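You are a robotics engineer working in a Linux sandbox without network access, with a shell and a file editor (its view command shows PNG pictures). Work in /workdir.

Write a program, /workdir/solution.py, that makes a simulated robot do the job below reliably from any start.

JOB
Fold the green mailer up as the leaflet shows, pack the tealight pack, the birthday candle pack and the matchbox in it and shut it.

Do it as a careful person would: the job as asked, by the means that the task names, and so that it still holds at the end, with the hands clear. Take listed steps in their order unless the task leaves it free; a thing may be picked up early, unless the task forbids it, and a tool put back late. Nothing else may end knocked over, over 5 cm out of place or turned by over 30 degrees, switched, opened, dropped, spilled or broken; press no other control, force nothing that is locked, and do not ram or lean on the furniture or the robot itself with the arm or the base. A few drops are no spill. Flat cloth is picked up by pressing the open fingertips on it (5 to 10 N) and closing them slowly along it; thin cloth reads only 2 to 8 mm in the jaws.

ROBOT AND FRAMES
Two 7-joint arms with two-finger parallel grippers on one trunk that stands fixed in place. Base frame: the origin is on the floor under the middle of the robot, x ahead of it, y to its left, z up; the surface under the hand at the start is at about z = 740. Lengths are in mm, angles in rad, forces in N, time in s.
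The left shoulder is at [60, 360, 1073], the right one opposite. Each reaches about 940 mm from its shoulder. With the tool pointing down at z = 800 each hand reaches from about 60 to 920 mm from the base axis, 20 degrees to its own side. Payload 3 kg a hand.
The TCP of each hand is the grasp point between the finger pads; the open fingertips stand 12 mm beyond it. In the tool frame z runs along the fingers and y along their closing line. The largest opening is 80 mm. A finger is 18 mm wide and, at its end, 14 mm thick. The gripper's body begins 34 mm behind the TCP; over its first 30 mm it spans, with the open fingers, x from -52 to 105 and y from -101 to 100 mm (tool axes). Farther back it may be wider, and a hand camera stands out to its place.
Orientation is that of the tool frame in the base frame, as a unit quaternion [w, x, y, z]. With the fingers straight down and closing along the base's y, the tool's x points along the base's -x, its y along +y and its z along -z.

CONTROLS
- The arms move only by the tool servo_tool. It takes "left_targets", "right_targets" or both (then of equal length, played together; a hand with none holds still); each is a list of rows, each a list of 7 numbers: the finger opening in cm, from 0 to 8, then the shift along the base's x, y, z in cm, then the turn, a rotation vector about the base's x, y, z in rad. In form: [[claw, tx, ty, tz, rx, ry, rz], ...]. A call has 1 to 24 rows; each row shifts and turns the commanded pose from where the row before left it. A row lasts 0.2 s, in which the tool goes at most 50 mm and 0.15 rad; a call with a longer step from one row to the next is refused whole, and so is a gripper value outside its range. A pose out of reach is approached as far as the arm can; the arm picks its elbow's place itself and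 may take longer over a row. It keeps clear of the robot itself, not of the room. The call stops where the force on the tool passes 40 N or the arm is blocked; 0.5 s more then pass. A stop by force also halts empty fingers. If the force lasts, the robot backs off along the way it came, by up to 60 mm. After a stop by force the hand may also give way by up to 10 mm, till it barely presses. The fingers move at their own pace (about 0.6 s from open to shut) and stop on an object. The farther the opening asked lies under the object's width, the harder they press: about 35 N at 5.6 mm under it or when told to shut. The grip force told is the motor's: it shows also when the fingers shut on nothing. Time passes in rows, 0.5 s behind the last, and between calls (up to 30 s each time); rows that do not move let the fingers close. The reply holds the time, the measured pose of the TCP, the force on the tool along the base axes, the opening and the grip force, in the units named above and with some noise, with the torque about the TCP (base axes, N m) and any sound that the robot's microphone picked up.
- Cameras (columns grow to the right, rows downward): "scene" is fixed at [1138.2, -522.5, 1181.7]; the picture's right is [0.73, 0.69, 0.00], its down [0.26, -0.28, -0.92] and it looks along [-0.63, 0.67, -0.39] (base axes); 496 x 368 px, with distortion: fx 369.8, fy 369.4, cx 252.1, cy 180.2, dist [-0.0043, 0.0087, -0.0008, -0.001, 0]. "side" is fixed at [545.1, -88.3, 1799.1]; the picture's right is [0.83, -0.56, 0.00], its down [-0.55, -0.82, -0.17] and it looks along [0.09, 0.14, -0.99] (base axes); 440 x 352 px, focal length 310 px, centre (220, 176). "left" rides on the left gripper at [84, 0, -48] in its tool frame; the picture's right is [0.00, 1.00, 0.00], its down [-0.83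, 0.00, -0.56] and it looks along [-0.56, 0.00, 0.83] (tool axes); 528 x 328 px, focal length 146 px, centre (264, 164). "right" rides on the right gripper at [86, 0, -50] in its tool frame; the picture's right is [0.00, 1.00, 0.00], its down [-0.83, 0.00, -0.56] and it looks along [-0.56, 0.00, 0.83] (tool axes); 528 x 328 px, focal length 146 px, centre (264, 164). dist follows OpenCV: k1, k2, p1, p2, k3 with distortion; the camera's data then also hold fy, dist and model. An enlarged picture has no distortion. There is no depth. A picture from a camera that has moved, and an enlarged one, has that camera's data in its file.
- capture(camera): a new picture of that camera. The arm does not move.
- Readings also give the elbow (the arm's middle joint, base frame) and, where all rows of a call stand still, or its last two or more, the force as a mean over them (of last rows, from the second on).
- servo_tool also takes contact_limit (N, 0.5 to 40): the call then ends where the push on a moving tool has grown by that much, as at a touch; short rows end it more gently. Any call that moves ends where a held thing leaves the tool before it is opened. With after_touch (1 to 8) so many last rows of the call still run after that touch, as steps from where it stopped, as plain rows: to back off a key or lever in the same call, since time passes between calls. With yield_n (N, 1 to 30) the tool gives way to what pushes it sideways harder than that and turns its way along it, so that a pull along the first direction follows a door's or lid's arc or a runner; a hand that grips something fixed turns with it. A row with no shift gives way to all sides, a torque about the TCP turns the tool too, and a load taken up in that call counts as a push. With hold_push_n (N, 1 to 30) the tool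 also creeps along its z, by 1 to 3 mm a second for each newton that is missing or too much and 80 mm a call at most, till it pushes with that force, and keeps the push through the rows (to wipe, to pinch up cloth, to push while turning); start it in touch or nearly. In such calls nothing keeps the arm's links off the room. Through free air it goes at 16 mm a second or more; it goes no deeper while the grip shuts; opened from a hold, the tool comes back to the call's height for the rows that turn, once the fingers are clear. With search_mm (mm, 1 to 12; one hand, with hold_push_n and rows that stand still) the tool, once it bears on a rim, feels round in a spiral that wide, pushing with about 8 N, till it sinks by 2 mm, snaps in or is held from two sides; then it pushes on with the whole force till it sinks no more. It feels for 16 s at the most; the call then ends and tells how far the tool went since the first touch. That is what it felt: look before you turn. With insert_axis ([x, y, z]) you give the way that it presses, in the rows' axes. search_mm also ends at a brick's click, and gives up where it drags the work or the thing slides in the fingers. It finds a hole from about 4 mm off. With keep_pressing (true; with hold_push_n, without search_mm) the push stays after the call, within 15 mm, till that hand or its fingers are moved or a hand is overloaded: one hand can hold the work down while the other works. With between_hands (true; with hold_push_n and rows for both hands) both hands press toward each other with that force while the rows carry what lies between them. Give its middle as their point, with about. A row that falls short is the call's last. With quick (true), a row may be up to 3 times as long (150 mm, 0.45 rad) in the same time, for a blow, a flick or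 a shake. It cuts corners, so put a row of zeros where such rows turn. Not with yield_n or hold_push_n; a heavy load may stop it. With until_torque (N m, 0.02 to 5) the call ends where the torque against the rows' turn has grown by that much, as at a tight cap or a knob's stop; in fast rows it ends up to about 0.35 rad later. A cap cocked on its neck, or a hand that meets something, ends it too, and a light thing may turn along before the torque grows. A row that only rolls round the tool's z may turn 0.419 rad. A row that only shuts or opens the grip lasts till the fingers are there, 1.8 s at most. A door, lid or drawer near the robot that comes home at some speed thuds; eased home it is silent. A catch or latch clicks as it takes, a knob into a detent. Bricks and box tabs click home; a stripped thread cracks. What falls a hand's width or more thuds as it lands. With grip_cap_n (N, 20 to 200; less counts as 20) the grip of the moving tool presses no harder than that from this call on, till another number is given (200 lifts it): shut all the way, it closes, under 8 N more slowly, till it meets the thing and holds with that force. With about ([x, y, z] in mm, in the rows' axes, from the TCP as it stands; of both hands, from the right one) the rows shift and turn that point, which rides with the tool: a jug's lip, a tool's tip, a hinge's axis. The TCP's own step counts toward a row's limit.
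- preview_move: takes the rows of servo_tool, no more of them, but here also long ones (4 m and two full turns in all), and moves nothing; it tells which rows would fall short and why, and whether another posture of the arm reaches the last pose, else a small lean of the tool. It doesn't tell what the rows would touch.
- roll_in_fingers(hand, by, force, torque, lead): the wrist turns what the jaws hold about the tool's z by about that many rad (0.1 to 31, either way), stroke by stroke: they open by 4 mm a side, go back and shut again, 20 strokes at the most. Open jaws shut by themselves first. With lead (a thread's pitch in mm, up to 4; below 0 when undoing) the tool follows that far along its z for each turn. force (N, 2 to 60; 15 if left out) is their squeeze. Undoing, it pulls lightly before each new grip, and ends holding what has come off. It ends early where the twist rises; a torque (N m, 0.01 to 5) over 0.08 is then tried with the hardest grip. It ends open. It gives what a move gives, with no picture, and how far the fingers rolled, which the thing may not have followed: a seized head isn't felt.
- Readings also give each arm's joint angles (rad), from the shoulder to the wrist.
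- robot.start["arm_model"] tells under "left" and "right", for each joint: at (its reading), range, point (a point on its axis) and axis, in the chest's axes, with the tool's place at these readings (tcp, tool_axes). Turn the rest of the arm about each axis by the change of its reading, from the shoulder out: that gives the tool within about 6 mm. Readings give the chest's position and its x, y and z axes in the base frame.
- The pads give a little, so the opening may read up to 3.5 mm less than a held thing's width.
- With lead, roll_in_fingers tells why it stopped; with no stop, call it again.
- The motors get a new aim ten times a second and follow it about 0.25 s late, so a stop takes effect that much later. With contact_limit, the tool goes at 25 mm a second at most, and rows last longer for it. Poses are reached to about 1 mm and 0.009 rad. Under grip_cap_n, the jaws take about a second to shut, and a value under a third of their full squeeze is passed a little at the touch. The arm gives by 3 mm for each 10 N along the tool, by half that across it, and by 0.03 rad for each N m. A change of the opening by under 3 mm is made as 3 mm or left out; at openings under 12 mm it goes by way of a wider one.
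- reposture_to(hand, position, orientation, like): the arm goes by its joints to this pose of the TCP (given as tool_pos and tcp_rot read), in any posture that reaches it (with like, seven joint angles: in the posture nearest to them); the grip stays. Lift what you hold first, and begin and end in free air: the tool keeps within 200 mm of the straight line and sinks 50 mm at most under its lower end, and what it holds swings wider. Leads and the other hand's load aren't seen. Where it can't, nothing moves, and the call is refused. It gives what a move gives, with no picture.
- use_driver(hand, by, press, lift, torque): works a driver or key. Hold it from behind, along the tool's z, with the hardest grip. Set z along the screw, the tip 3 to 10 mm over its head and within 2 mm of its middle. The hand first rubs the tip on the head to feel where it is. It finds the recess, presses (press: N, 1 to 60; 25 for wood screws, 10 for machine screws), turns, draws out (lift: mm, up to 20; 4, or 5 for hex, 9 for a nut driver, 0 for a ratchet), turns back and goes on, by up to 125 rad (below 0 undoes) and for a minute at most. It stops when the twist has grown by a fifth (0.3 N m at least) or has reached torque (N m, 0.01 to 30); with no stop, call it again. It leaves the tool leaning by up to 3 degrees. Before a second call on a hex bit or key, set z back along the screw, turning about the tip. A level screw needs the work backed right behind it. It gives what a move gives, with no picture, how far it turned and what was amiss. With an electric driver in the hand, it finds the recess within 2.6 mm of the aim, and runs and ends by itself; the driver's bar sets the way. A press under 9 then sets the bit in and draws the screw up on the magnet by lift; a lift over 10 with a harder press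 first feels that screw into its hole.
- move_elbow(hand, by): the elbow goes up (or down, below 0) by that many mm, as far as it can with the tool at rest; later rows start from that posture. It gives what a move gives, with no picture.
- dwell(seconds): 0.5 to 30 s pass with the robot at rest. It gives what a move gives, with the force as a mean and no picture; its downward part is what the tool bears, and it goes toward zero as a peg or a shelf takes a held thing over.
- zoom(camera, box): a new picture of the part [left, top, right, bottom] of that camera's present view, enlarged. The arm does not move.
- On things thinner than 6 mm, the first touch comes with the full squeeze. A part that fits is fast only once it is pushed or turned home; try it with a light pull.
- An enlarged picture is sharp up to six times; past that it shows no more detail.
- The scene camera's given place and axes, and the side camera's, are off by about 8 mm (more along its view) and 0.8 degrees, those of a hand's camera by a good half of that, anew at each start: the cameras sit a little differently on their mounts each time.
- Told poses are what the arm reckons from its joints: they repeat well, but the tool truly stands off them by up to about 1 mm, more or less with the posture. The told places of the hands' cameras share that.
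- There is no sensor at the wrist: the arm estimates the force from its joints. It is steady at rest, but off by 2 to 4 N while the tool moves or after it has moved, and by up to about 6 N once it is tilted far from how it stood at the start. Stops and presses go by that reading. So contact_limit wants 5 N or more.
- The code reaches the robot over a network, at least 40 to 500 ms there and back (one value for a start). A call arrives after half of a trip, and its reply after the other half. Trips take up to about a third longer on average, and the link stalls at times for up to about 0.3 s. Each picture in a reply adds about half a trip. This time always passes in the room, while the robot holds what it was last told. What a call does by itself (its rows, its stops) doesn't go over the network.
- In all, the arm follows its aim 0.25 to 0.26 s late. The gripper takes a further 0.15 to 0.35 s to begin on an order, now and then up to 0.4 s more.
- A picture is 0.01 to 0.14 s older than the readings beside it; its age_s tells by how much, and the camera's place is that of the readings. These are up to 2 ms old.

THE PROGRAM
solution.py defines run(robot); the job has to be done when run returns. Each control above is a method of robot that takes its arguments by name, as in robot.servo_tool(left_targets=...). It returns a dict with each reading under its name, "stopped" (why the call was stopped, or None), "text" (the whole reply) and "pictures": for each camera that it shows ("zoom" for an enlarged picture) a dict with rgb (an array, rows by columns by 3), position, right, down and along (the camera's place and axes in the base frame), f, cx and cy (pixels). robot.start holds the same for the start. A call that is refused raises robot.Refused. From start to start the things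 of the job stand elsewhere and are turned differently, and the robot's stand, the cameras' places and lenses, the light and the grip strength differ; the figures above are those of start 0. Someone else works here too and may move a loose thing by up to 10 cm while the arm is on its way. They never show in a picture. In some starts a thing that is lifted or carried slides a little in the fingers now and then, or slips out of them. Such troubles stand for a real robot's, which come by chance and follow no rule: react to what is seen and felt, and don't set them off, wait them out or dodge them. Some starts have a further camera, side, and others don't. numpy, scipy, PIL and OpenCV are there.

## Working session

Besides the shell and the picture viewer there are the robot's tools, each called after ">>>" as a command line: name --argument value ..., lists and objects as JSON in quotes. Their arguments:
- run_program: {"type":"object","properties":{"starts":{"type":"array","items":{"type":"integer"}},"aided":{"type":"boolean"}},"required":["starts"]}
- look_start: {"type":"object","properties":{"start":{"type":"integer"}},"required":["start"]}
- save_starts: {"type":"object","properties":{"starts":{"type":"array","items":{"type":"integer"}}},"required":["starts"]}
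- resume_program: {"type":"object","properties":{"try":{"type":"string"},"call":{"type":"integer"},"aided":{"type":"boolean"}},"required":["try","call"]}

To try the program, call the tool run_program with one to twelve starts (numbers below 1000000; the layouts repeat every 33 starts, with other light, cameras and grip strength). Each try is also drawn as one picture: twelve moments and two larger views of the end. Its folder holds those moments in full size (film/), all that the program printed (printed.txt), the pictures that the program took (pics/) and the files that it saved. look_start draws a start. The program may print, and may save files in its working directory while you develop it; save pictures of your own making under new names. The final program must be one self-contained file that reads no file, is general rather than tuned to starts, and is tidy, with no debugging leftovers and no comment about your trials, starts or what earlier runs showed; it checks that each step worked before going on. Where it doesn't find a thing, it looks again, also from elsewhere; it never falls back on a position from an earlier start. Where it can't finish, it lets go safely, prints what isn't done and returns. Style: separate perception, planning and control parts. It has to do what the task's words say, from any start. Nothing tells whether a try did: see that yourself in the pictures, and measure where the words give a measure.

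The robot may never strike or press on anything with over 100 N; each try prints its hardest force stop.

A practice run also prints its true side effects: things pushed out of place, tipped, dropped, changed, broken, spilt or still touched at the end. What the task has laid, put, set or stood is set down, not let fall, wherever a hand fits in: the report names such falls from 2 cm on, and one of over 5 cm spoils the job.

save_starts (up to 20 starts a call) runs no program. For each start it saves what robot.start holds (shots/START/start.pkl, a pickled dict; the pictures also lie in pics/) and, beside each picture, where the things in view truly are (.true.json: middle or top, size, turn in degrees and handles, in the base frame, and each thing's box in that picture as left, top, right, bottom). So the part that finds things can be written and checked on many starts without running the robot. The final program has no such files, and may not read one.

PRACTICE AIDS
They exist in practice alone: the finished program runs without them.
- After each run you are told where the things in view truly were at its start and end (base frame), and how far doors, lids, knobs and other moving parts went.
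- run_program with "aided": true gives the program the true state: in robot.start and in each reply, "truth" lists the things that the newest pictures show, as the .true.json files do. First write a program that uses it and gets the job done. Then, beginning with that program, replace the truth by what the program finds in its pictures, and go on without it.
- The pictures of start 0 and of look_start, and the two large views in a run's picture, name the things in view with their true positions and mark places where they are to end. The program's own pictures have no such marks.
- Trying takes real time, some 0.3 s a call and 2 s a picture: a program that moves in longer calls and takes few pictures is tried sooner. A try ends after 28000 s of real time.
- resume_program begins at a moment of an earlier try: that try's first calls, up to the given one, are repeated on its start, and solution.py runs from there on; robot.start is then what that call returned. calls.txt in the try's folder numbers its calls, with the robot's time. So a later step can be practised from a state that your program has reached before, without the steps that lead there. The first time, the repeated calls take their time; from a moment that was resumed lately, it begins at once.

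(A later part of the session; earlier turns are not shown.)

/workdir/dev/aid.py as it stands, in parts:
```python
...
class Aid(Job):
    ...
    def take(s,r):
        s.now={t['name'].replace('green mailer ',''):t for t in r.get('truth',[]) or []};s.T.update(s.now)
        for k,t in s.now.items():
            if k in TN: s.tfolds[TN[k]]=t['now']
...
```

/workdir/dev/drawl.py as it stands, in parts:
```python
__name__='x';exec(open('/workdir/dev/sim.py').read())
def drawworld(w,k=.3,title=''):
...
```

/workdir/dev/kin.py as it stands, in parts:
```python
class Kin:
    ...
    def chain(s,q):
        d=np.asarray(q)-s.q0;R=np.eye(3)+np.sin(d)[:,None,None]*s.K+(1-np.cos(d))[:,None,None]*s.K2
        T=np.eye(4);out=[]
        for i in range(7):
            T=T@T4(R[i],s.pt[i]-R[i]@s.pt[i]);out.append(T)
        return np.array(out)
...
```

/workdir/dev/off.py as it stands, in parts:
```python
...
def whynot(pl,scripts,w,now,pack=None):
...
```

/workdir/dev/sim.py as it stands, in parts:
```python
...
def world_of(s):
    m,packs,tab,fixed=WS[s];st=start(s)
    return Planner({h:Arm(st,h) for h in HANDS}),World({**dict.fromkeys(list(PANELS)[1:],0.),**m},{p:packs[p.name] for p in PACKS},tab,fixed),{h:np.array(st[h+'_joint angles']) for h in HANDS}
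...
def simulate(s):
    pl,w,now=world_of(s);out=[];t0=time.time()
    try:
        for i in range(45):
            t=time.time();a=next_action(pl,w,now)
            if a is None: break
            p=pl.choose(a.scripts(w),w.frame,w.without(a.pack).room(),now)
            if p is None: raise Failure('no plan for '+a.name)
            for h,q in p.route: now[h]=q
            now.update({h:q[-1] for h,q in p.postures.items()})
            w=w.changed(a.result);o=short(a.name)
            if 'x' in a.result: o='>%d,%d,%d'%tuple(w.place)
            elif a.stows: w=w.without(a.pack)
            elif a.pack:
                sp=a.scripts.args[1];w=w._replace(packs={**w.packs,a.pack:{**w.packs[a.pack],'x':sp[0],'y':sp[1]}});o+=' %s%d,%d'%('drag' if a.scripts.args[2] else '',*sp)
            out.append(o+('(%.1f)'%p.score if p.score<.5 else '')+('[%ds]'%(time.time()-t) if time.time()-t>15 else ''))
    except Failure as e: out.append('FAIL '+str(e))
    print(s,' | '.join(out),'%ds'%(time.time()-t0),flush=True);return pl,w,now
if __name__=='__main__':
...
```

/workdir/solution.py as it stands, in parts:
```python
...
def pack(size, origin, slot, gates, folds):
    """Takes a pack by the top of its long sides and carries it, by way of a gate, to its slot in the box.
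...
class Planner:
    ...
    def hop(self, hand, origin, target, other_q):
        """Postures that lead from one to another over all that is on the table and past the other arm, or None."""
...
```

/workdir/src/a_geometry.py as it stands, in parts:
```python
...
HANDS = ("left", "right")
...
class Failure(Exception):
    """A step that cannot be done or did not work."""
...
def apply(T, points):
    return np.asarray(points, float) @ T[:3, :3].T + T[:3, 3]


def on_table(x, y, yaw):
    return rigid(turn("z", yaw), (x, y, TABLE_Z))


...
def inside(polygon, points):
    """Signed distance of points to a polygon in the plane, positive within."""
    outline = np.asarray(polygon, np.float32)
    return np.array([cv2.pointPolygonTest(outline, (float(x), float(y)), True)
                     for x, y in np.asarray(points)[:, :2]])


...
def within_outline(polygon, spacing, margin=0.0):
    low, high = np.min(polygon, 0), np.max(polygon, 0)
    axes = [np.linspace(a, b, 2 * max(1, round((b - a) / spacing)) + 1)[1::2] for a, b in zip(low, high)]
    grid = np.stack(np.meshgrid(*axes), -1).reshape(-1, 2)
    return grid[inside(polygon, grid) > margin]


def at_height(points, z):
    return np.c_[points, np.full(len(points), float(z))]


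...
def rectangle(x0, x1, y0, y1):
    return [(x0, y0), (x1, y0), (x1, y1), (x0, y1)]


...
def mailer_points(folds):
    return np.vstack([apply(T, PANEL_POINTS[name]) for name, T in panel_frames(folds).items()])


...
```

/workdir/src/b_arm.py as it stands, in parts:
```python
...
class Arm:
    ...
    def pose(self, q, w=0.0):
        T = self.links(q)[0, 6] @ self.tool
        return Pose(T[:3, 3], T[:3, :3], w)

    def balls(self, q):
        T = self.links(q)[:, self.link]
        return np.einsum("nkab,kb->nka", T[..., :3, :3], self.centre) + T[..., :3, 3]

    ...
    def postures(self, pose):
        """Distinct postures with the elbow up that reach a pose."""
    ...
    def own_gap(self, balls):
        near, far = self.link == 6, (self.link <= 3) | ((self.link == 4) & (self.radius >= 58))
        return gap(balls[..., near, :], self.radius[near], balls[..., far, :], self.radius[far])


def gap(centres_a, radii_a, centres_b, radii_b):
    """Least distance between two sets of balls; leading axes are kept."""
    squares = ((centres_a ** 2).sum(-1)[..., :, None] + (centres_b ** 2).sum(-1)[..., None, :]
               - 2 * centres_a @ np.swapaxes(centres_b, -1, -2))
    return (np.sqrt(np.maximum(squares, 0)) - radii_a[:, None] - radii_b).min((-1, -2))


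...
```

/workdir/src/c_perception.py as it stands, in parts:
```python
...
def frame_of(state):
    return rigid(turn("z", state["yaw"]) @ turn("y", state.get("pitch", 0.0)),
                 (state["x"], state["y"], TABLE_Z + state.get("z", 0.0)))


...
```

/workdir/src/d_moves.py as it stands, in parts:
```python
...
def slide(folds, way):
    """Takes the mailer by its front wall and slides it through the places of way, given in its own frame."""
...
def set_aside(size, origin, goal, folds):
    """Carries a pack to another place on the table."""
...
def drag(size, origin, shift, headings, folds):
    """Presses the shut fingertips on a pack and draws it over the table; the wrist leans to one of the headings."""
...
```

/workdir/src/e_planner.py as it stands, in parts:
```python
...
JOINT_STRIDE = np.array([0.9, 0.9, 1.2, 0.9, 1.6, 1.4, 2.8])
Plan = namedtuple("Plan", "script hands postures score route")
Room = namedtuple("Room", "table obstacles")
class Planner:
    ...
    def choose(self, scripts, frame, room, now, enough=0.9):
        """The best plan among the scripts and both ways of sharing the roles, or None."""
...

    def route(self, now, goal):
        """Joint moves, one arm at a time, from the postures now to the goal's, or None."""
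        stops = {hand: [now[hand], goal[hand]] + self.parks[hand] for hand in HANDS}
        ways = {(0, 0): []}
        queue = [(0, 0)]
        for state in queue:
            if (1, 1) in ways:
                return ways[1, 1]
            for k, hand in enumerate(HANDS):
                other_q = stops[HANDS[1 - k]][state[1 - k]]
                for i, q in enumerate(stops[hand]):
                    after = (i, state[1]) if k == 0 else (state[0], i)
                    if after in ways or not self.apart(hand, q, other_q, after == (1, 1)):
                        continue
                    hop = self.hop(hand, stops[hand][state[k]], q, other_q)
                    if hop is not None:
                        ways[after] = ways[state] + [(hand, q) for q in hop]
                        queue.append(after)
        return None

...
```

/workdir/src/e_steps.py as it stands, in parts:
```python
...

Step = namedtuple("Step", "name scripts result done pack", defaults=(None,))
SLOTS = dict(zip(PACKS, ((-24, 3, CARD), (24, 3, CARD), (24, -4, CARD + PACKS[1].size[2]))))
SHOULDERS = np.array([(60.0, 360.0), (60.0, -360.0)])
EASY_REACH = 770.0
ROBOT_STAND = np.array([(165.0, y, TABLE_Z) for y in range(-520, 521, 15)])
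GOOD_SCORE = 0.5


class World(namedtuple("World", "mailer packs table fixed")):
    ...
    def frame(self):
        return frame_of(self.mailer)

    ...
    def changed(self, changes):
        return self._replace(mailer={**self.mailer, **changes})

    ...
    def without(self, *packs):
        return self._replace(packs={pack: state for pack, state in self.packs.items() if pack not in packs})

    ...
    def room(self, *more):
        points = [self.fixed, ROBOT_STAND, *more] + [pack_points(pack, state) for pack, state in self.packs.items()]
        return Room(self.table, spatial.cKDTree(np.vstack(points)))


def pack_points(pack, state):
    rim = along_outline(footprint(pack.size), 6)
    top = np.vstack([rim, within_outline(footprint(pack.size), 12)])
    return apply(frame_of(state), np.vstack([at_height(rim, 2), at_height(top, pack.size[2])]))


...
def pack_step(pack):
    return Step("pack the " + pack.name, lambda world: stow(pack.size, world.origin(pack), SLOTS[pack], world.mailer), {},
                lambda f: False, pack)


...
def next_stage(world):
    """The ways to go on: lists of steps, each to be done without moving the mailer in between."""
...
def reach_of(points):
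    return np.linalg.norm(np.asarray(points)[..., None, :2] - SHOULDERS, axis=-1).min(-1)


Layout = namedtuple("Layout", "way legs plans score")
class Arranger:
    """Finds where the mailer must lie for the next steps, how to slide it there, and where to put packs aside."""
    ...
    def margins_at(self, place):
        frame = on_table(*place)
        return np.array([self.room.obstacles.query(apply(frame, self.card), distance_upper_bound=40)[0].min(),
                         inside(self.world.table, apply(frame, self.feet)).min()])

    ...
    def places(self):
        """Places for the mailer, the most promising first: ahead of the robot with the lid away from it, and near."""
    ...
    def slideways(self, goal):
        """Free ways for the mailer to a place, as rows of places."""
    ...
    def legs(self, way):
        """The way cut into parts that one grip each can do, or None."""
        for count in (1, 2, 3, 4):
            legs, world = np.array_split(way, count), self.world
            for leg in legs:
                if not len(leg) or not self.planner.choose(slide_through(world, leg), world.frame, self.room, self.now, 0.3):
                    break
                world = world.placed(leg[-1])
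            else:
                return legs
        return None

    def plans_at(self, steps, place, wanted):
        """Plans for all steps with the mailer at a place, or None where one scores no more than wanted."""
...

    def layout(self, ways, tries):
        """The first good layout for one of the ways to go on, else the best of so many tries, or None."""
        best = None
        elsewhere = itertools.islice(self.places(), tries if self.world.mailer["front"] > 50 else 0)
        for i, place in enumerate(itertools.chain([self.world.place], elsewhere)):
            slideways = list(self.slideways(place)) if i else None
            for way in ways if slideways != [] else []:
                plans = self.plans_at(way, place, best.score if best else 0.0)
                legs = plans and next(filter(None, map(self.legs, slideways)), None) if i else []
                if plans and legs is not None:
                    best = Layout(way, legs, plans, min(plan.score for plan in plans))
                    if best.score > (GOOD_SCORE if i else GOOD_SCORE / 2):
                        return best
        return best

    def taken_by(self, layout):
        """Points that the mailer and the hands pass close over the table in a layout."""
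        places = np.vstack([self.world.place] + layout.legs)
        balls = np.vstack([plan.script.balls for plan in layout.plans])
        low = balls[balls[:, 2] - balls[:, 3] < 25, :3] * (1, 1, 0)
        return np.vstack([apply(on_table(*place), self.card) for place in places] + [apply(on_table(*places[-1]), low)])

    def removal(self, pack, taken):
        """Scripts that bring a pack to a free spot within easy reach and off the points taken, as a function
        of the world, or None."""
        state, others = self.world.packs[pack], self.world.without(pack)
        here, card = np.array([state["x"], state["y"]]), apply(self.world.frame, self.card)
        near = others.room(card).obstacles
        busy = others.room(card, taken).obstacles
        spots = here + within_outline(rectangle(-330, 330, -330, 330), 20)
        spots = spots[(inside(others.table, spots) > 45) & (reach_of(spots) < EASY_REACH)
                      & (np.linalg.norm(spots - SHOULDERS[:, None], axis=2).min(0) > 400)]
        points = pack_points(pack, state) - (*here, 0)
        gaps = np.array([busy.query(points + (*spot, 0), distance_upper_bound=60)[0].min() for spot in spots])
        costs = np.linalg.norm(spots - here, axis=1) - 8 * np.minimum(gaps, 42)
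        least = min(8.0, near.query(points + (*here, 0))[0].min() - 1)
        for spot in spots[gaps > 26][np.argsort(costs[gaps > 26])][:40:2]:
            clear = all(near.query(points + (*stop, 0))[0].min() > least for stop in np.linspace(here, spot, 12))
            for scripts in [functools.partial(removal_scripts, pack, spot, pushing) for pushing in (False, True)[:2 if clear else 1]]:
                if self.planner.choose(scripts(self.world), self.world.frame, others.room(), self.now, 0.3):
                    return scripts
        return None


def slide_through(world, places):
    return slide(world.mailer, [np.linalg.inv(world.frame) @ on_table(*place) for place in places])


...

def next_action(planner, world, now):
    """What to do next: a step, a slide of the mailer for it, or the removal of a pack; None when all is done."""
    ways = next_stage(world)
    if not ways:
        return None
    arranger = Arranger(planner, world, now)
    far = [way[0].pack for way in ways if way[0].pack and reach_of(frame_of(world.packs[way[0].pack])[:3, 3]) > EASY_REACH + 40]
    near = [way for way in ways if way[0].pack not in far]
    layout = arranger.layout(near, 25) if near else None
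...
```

View /tmp/m.png

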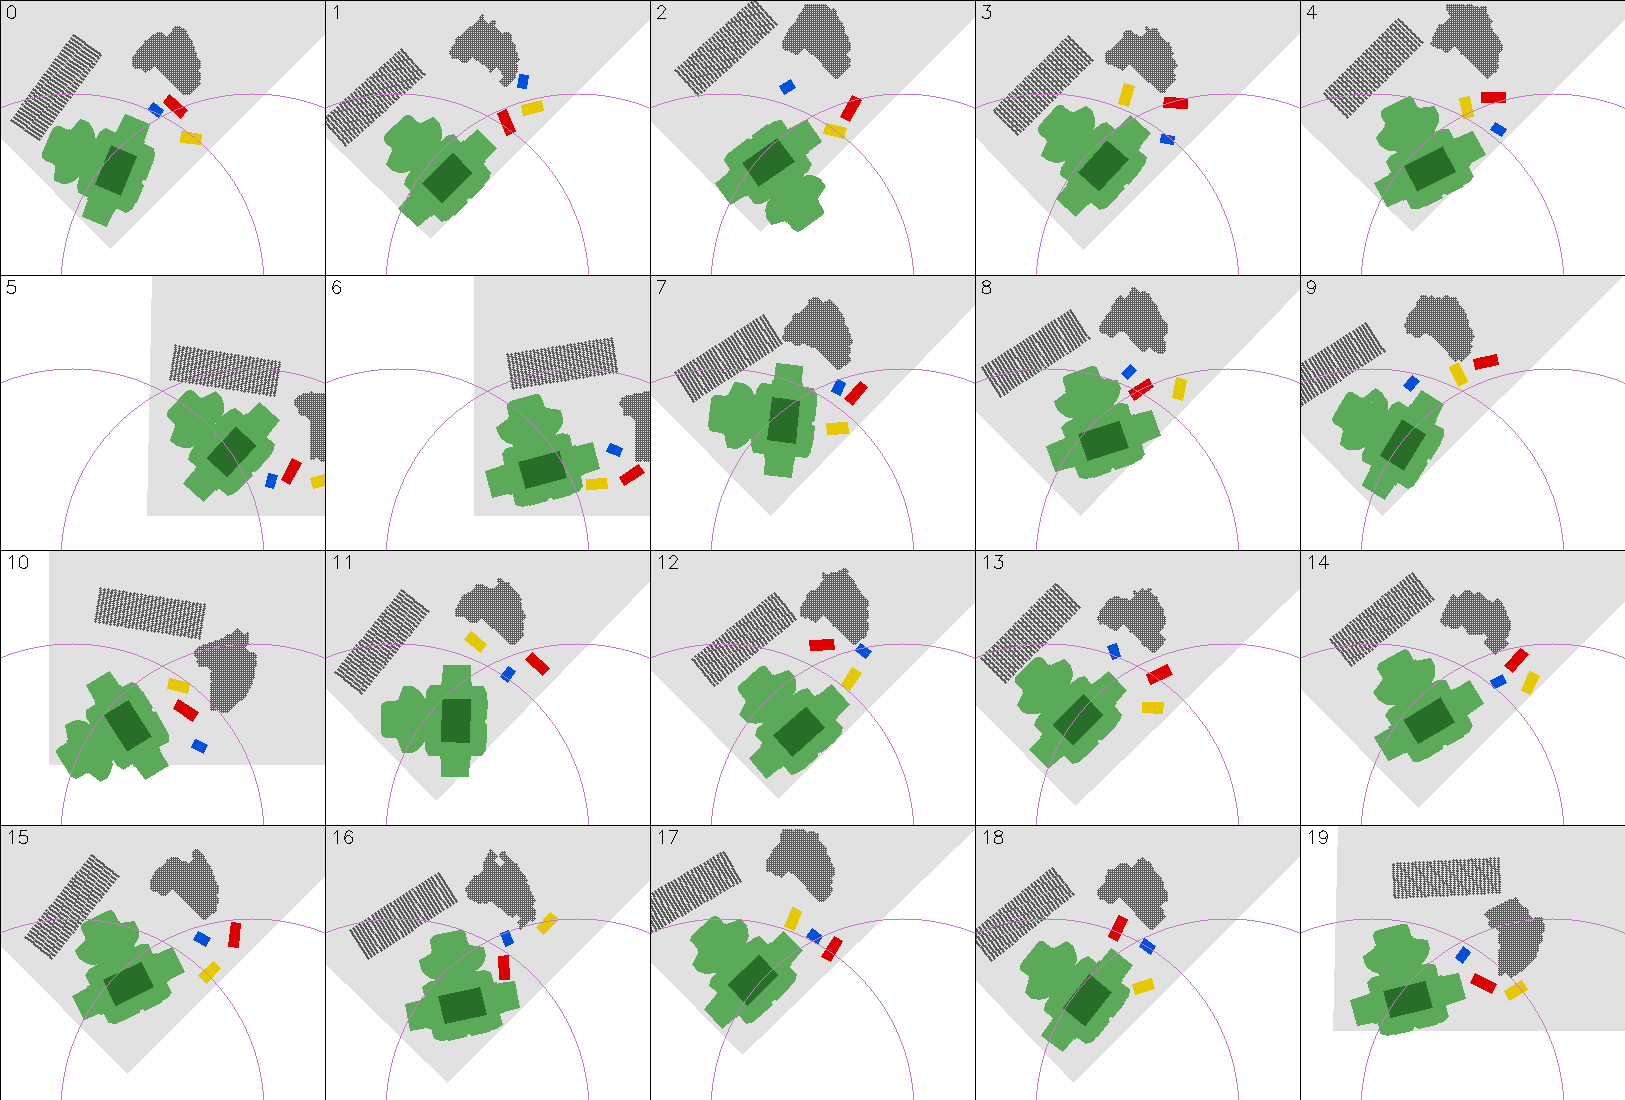

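```bash
cd /workdir && python3 - <<'E'
p='src/e_steps.py';s=open(p).read()
a=s.index("    def removal(self, pack, taken):")
s=s[:a].rstrip()+'''


def slide_step(name, leg):
    def scripts(world):
        return slide(world.mailer, [np.linalg.inv(world.frame) @ on_table(*place) for place in leg])

    return Step("slide the mailer to " + name, scripts, dict(zip(("x", "y", "yaw"), leg[-1])))


def free_spots(world, pack, taken):
    """Spots for a pack within easy reach and off the points taken, the nearest first,
    and for each whether the pack can be drawn there over the table."""
    others, card = world.without(pack), apply(world.frame, mailer_points(world.mailer))
    here = frame_of(world.packs[pack])[:2, 3]
    near, busy = others.room(card).obstacles, others.room(card, taken).obstacles
    spots = here + within_outline(rectangle(-360, 360, -360, 360), 20)
    spots = spots[(inside(world.table, spots) > 45) & (reach_of(spots) < EASY_REACH) & (reach_of(spots) > 400)]
    points = pack_points(pack, world.packs[pack])[::2] - (*here, 0)
    gaps = busy.query(points + at_height(spots, 0)[:, None], distance_upper_bound=60)[0].min(1)
    order = np.argsort(np.linalg.norm(spots - here, axis=1) - 8 * np.minimum(gaps, 42))
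    least = min(8.0, near.query(points + (*here, 0))[0].min() - 1)
    found = []
    for spot in spots[order][gaps[order] > 26]:
        if len(found) < 4 and all(np.linalg.norm(spot - other) > 50 for other, _ in found):
            way = at_height(np.linspace(here, spot, 12), 0)
            found.append((spot, near.query(points + way[:, None])[0].min() > least))
    return found


def removal_step(pack, taken=None):
    """Moves a pack off the points taken or, without those, to where it is easy to take."""
    def scripts(world):
        state, origin = world.packs[pack], world.origin(pack)
        surroundings = apply(world.frame, at_height(within_outline(rectangle(-165, 165, -130, 190), 15), 2))
        headings = [math.degrees(math.atan2(y - state["y"], x - state["x"])) - world.mailer["yaw"] for x, y in SHOULDERS]
        for spot, clear in free_spots(world, pack, surroundings if taken is None else taken):
            goal = np.linalg.inv(world.frame) @ on_table(*spot, state["yaw"])
            if reach_of(frame_of(state)[:3, 3]) < FULL_REACH:
                yield from set_aside(pack.size, origin, goal, world.mailer)
            if clear:
                yield from drag(pack.size, origin, goal[:3, 3] - origin[:3, 3], headings, world.mailer)

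    return Step("move the " + pack.name, scripts, {}, pack=pack)


def next_step(planner, world, now):
    """What to do next: a step of the job, or one that makes room for it; None when all is done."""
    ways = next_stage(world)
    if not ways:
        return None
    arranger = Arranger(planner, world, now)
    wanted = [way[0].pack for way in ways if way[0].pack]
    far = [pack for pack in wanted if reach_of(frame_of(world.packs[pack])[:3, 3]) > FULL_REACH]
    near = [way for way in ways if way[0].pack not in far]
    layout = arranger.layout(near) if near else None
    if not layout or layout.score < GOOD_SCORE / 2:
        spare = [pack for pack in world.packs if pack not in wanted]
        roomy = Arranger(planner, world.without(*spare), now).layout(near) if near and spare else None
        removals = [] if layout else [removal_step(pack) for pack in wanted]
        if roomy and (not layout or roomy.score > layout.score + 0.1):
            taken = arranger.taken_by(roomy)
            tree = spatial.cKDTree(taken)
            spare.sort(key=lambda pack: tree.query(pack_points(pack, world.packs[pack]))[0].min())
            removals = [removal_step(pack, taken) for pack in spare] + removals
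        layout = next(filter(None, (arranger.layout([[step]]) for step in removals)), layout)
    if not layout:
        raise Failure("found no way to " + ways[0][0].name)
    return slide_step(layout.way[0].name, layout.legs[0]) if layout.legs else layout.way[0]
'''
s=s.replace('''Step = namedtuple("Step", "name scripts result done pack", defaults=(None,))''','''Step = namedtuple("Step", "name scripts result done pack slot", defaults=(None, None, None))''')
s=s.replace("EASY_REACH = 770.0","EASY_REACH, FULL_REACH = 750.0, 800.0")
s=s.replace("                lambda f: False, pack)","                lambda f: False, pack, SLOTS[pack])")
s=s.replace("""                if not len(leg) or not self.planner.choose(slide_through(world, leg), world.frame, self.room, self.now, 0.3):""","""                if not len(leg) or not self.planner.choose(slide_step("", leg).scripts(world), world.frame, self.room, self.now, 0.3):""")
a=s.index("    def layout(self, ways, tries):");b=s.index("    def taken_by")
s=s[:a]+'''    def layout(self, ways):
        """The first good layout for one of the ways to go on, else the best of those tried, or None."""
        best = None
        elsewhere = itertools.islice(self.places(), PLACES_TRIED if self.world.mailer["front"] > 50 else 0)
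        for i, place in enumerate(itertools.chain([self.world.place], elsewhere)):
            for way in ways:
                plans = self.plans_at(way, place, best.score if best else 0.0)
                legs = plans and next(filter(None, map(self.legs, self.slideways(place))), None) if i else []
                if plans and legs is not None:
                    best = Layout(way, legs, plans, min(plan.score for plan in plans))
                    if best.score > (GOOD_SCORE if i else GOOD_SCORE / 2):
                        return best
        return best

'''+s[b:]
s=s.replace("GOOD_SCORE = 0.5","GOOD_SCORE = 0.5\nPLACES_TRIED = 60")
open(p,'w').write(s)
p='dev/sim.py';s=open(p).read()
s=s.replace("next_action","next_step").replace("a.stows","a.slot")
s=s.replace("""sp=a.scripts.args[1];w=w._replace(packs={**w.packs,a.pack:{**w.packs[a.pack],'x':sp[0],'y':sp[1]}});o+=' %s%d,%d'%('drag' if a.scripts.args[2] else '',*sp)""","""M=p.script.moves;dr=len(M)<9;sp=frame_of(w.packs[a.pack])[:3,3]+w.frame[:3,:3]@(M[-3].work[0].p-M[3].work[0].p);w=w._replace(packs={**w.packs,a.pack:{**w.packs[a.pack],'x':sp[0],'y':sp[1]}});o+=' %s%d,%d'%('drag' if dr else '',*sp[:2])""")
s=s.replace("""    print(s,' | '.join(out)""","""    out=' '.join(out).replace('backE+ frontE+ raise+ roll+','SIDE+').replace('backE- frontE- raise- roll-','SIDE-').replace('wing+ wing- tuck flap shut lid','LID').replace('a wing back','BACK').replace('pack ','')
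    print(s,out""")
open(p,'w').write(s)
E
export OMP_NUM_THREADS=1; (timeout 560 python3 dev/sim.py 0 1 2 3 4 5 6 7 8 9 > /tmp/a.txt 2>&1 &  timeout 560 python3 dev/sim.py 10 11 12 13 14 15 16 17 18 19 > /tmp/b.txt 2>&1; wait); cat /tmp/a.txt /tmp/b.txt
```

```text
0 front >535,150,-74 BACK >535,150,-62 SIDE+ >560,60,-86 SIDE- tealight >560,120,-74 candle >585,180,-62 matchbox >560,60,-86 LID 31s
1 front >535,90,-74 BACK >560,60,-86 SIDE+ SIDE- tealight >510,120,-74 candle move matchbox drag783,-173 matchbox LID 22s
2 front >485,150,-74 BACK >560,90,-86 SIDE+ SIDE- candle tealight >510,180,-74 move matchbox drag801,290 >585,30,-74 matchbox LID 43s
3 front >510,150,-86 BACK backE- frontE-(0.4) raise- roll- >535,60,-86 SIDE+ candle >535,180,-62 move tealight drag729,-25 tealight matchbox >560,60,-86 LID 37s
4 front >535,120,-74 BACK >585,120,-74 SIDE- >610,60,-98 SIDE+ candle >535,180,-62 tealight matchbox >560,60,-86 LID 23s
5 move matchbox 546,-525 front(0.5) BACK >560,-60,-98 SIDE- SIDE+ candle tealight matchbox LID 25s
6 front FAIL found no way to stand a wing up 170s
7 front >485,240,-86[19s] BACK SIDE- SIDE+ candle tealight matchbox LID 37s
8 front BACK SIDE+ >560,60,-86 SIDE- tealight >560,120,-74 candle >510,120,-74 move matchbox drag762,-115 matchbox LID 23s
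9 front >460,300,-86[18s] BACK SIDE+ SIDE- move candle drag760,-123 candle move tealight drag732,26 tealight >485,270,-38 matchbox >535,150,-74 LID 41s
10 move tealight 706,-75 front >510,210,-74 BACK >510,210,-62 SIDE+ >560,90,-86 SIDE- candle tealight matchbox LID 31s
11 front >535,120,-74 BACK >560,60,-86 SIDE+ SIDE- candle >535,180,-74 move tealight drag722,-203 tealight matchbox LID 35s
12 front >460,60,-86 BACK SIDE+ >560,30,-86 SIDE- tealight >560,90,-86 move candle drag711,-148 candle matchbox LID 24s
13 front >460,240,-86 BACK >535,240,-86 SIDE- >485,270,-62 SIDE+ candle tealight matchbox >560,60,-86 LID 44s
14 front >560,60,-86 BACK SIDE- >560,-60,-98 SIDE+ >560,0,-86 candle tealight >560,60,-86 matchbox LID 19s
15 front BACK(0.4) >560,90,-98 SIDE- >560,150,-74 SIDE+ candle tealight matchbox >560,60,-86 LID 27s
16 front BACK SIDE+ >560,60,-86 SIDE- tealight >560,120,-74 candle matchbox LID 22s
17 front >535,180,-74 BACK >535,210,-86 SIDE+ SIDE- candle >485,210,-62 move tealight drag754,86 >510,210,-38 tealight matchbox >535,150,-74 LID 32s
18 front >410,240,-86[23s] BACK >510,270,-86 SIDE- >485,300,-62 SIDE+ candle tealight matchbox >560,60,-86 LID 52s
19 front BACK >535,120,-110 SIDE- >460,300,-98[18s] SIDE+ candle tealight matchbox LID 41s
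```

```bash
cd /workdir && cat > /tmp/t.py <<'E'
__name__='x';exec(open('/workdir/dev/sim.py').read())
pl,w,now=world_of(6);w=w.changed({'front':85})
A=Arranger(pl,w,now);print(w.place,A.margins,A.margins_at(w.place))
ways=next_stage(w)
for P in [w.place]+list(itertools.islice(A.places(),10)):
    sw=list(A.slideways(P))
    print(P,[(lambda p:p and [round(x.score,2) for x in p])(A.plans_at(way,P,0)) for way in ways],len(sw),[(lambda l:l and len(l))(A.legs(x)) for x in sw])
whynot(pl,slide(w.mailer,[np.eye(4)]),w,now)
E
OMP_NUM_THREADS=1 python3 /tmp/t.py
```

```text
[ 420. -220.  -75.] [16.  6.] [ 21.6 111. ]
[ 420. -220.  -75.] [[1.0, 1.03], None] 1 [1]
[ 485. -180. -134.] [None, None] 0 []
[485. -60. -74.] [None, None] 1 [1]
[ 460. -120. -122.] [None, None] 0 []
[ 435. -150.  -98.] [[0.98, 0.48], [1.03, 0.0]] 0 []
[560. -60. -50.] [None, None] 0 []
[ 510. -120. -146.] [None, None] 0 []
[ 485.  -60. -134.] [None, None] 0 []
[ 435. -180. -134.] [None, None] 0 []
[ 485. -120.  -62.] [None, None] 1 [1]
[435. -60. -98.] [[0.93, 0.48], [1.03, 0.96]] 1 [1]
0 obst 82 card 1 table 180 wl:1.66 wr:-
1 obst 90 card 1 table 180 wl:1.65 wr:-
2 obst 90 card 1 table 180 wl:1.66 wr:0.21
3 obst 90 card 1 table 180 wl:1.66 wr:0.20
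4 obst 35 card 1 table 180 wl:- wr:1.06
5 obst 81 card 1 table 180 wl:- wr:1.14
6 obst 90 card 1 table 180 wl:1.54 wr:1.44
7 obst 90 card 1 table 180 wl:1.53 wr:0.89
```

```bash
cd /workdir && cat > /tmp/t.py <<'E'
__name__='x';exec(open('/workdir/dev/sim.py').read())
np.set_printoptions(precision=2)
pl,w,now=world_of(6);a=next_step(pl,w,now);p=pl.choose(a.scripts(w),w.frame,w.room(),now)
now={h:q[-1] for h,q in p.postures.items()};print(now,p.hands,p.score)
for h in HANDS:
    arm=pl.arms[h];oh=HANDS[h=='left'];o=pl.arms[oh];print(h,arm.pose(now[h]).p)
    for q in pl.parks[h]:
        b=arm.balls(np.linspace(now[h],q,12));m=arm.link>=3
        print(pl.hop(h,now[h],q,now[oh]) is not None,'h',((b[:,m,2]-arm.radius[m]).min(1)-740).round(),'own',arm.own_gap(b).round().min(),'gap',gap(b,arm.radius,o.balls(now[oh]),o.radius).round())
E
OMP_NUM_THREADS=1 python3 /tmp/t.py
```

```text
{'left': array([ 1.44,  0.25, -0.19,  1.78, -0.11,  1.11, -0.  ]), 'right': array([-0.68,  0.6 ,  1.29,  1.75, -0.36,  1.73,  0.48])} {'work': 'left', 'hold': 'right'} 0.8983585516607745
left [ 269.65 -231.29 1059.78]
False h [309. 335. 359. 382. 404. 424. 441. 457. 471. 483. 493. 501.] own 154.0 gap [ 35.  27.   2. -15.  53. 119. 179. 247. 305. 359. 405. 446.]
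False h [309. 349. 386. 420. 452. 479. 503. 524. 540. 552. 546. 528.] own 130.0 gap [ 35.  45.   4.  -8.  34. 101. 165. 228. 287. 342. 391. 432.]
False h [309. 333. 355. 377. 398. 419. 438. 456. 473. 489. 503. 516.] own 154.0 gap [ 35.   7. -20.  11.  90. 182. 273. 360. 441. 507. 514. 504.]
right [ 531.75 -161.08 1052.72]
False h [307. 294. 291. 296. 310. 331. 357. 386. 417. 448. 476. 501.] own 134.0 gap [35. 20. 10.  7. 11. 20. 36. 41. 46. 55. 58. 58.]
False h [307. 301. 306. 322. 347. 379. 415. 452. 488. 520. 546. 528.] own 124.0 gap [35. 14.  4.  8. 23. 18. 17. 29. 44. 25.  3. 15.]
False h [307. 296. 293. 298. 311. 331. 357. 386. 419. 453. 485. 516.] own 134.0 gap [35. 30. 26. 24. 24. 26. 30. 36. 44. 53. 54. 51.]
```

```bash
cd /workdir && python3 - <<'E'
p='src/e_planner.py';s=open(p).read()
s=s.replace('''    def route(self, now, goal):
        """Joint moves, one arm at a time, from the postures now to the goal's, or None."""
        stops = {hand: [now[hand], goal[hand]] + self.parks[hand] for hand in HANDS}
        ways = {(0, 0): []}
''','''    def route(self, now, goal):
        """Joint moves, one arm at a time, from the postures now to the goal's, or None."""
        stops = {hand: [now[hand], goal[hand]] + self.parks[hand] for hand in HANDS}
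        route = self.search(stops)
        if route is None:
            route = self.search({hand: stops[hand] + [q + d for q in stops[hand][:2] for d in SIDESTEPS] for hand in HANDS})
        return route

    def search(self, stops):
        """A way through each arm's stops, from the first to the second."""
        ways = {(0, 0): []}
''')
s=s.replace('''Plan = namedtuple''','''SIDESTEPS = np.array([(0.35, -0.1, 0, 0, 0, 0, 0), (-0.35, -0.1, 0, 0, 0, 0, 0), (0, -0.5, 0, 0, 0, 0, 0)])
Plan = namedtuple''',1)
open(p,'w').write(s)
E
OMP_NUM_THREADS=1 python3 dev/sim.py 6
```

```text
6 front BACK >560,-60,-98 SIDE- SIDE+ candle tealight matchbox LID 24s
```

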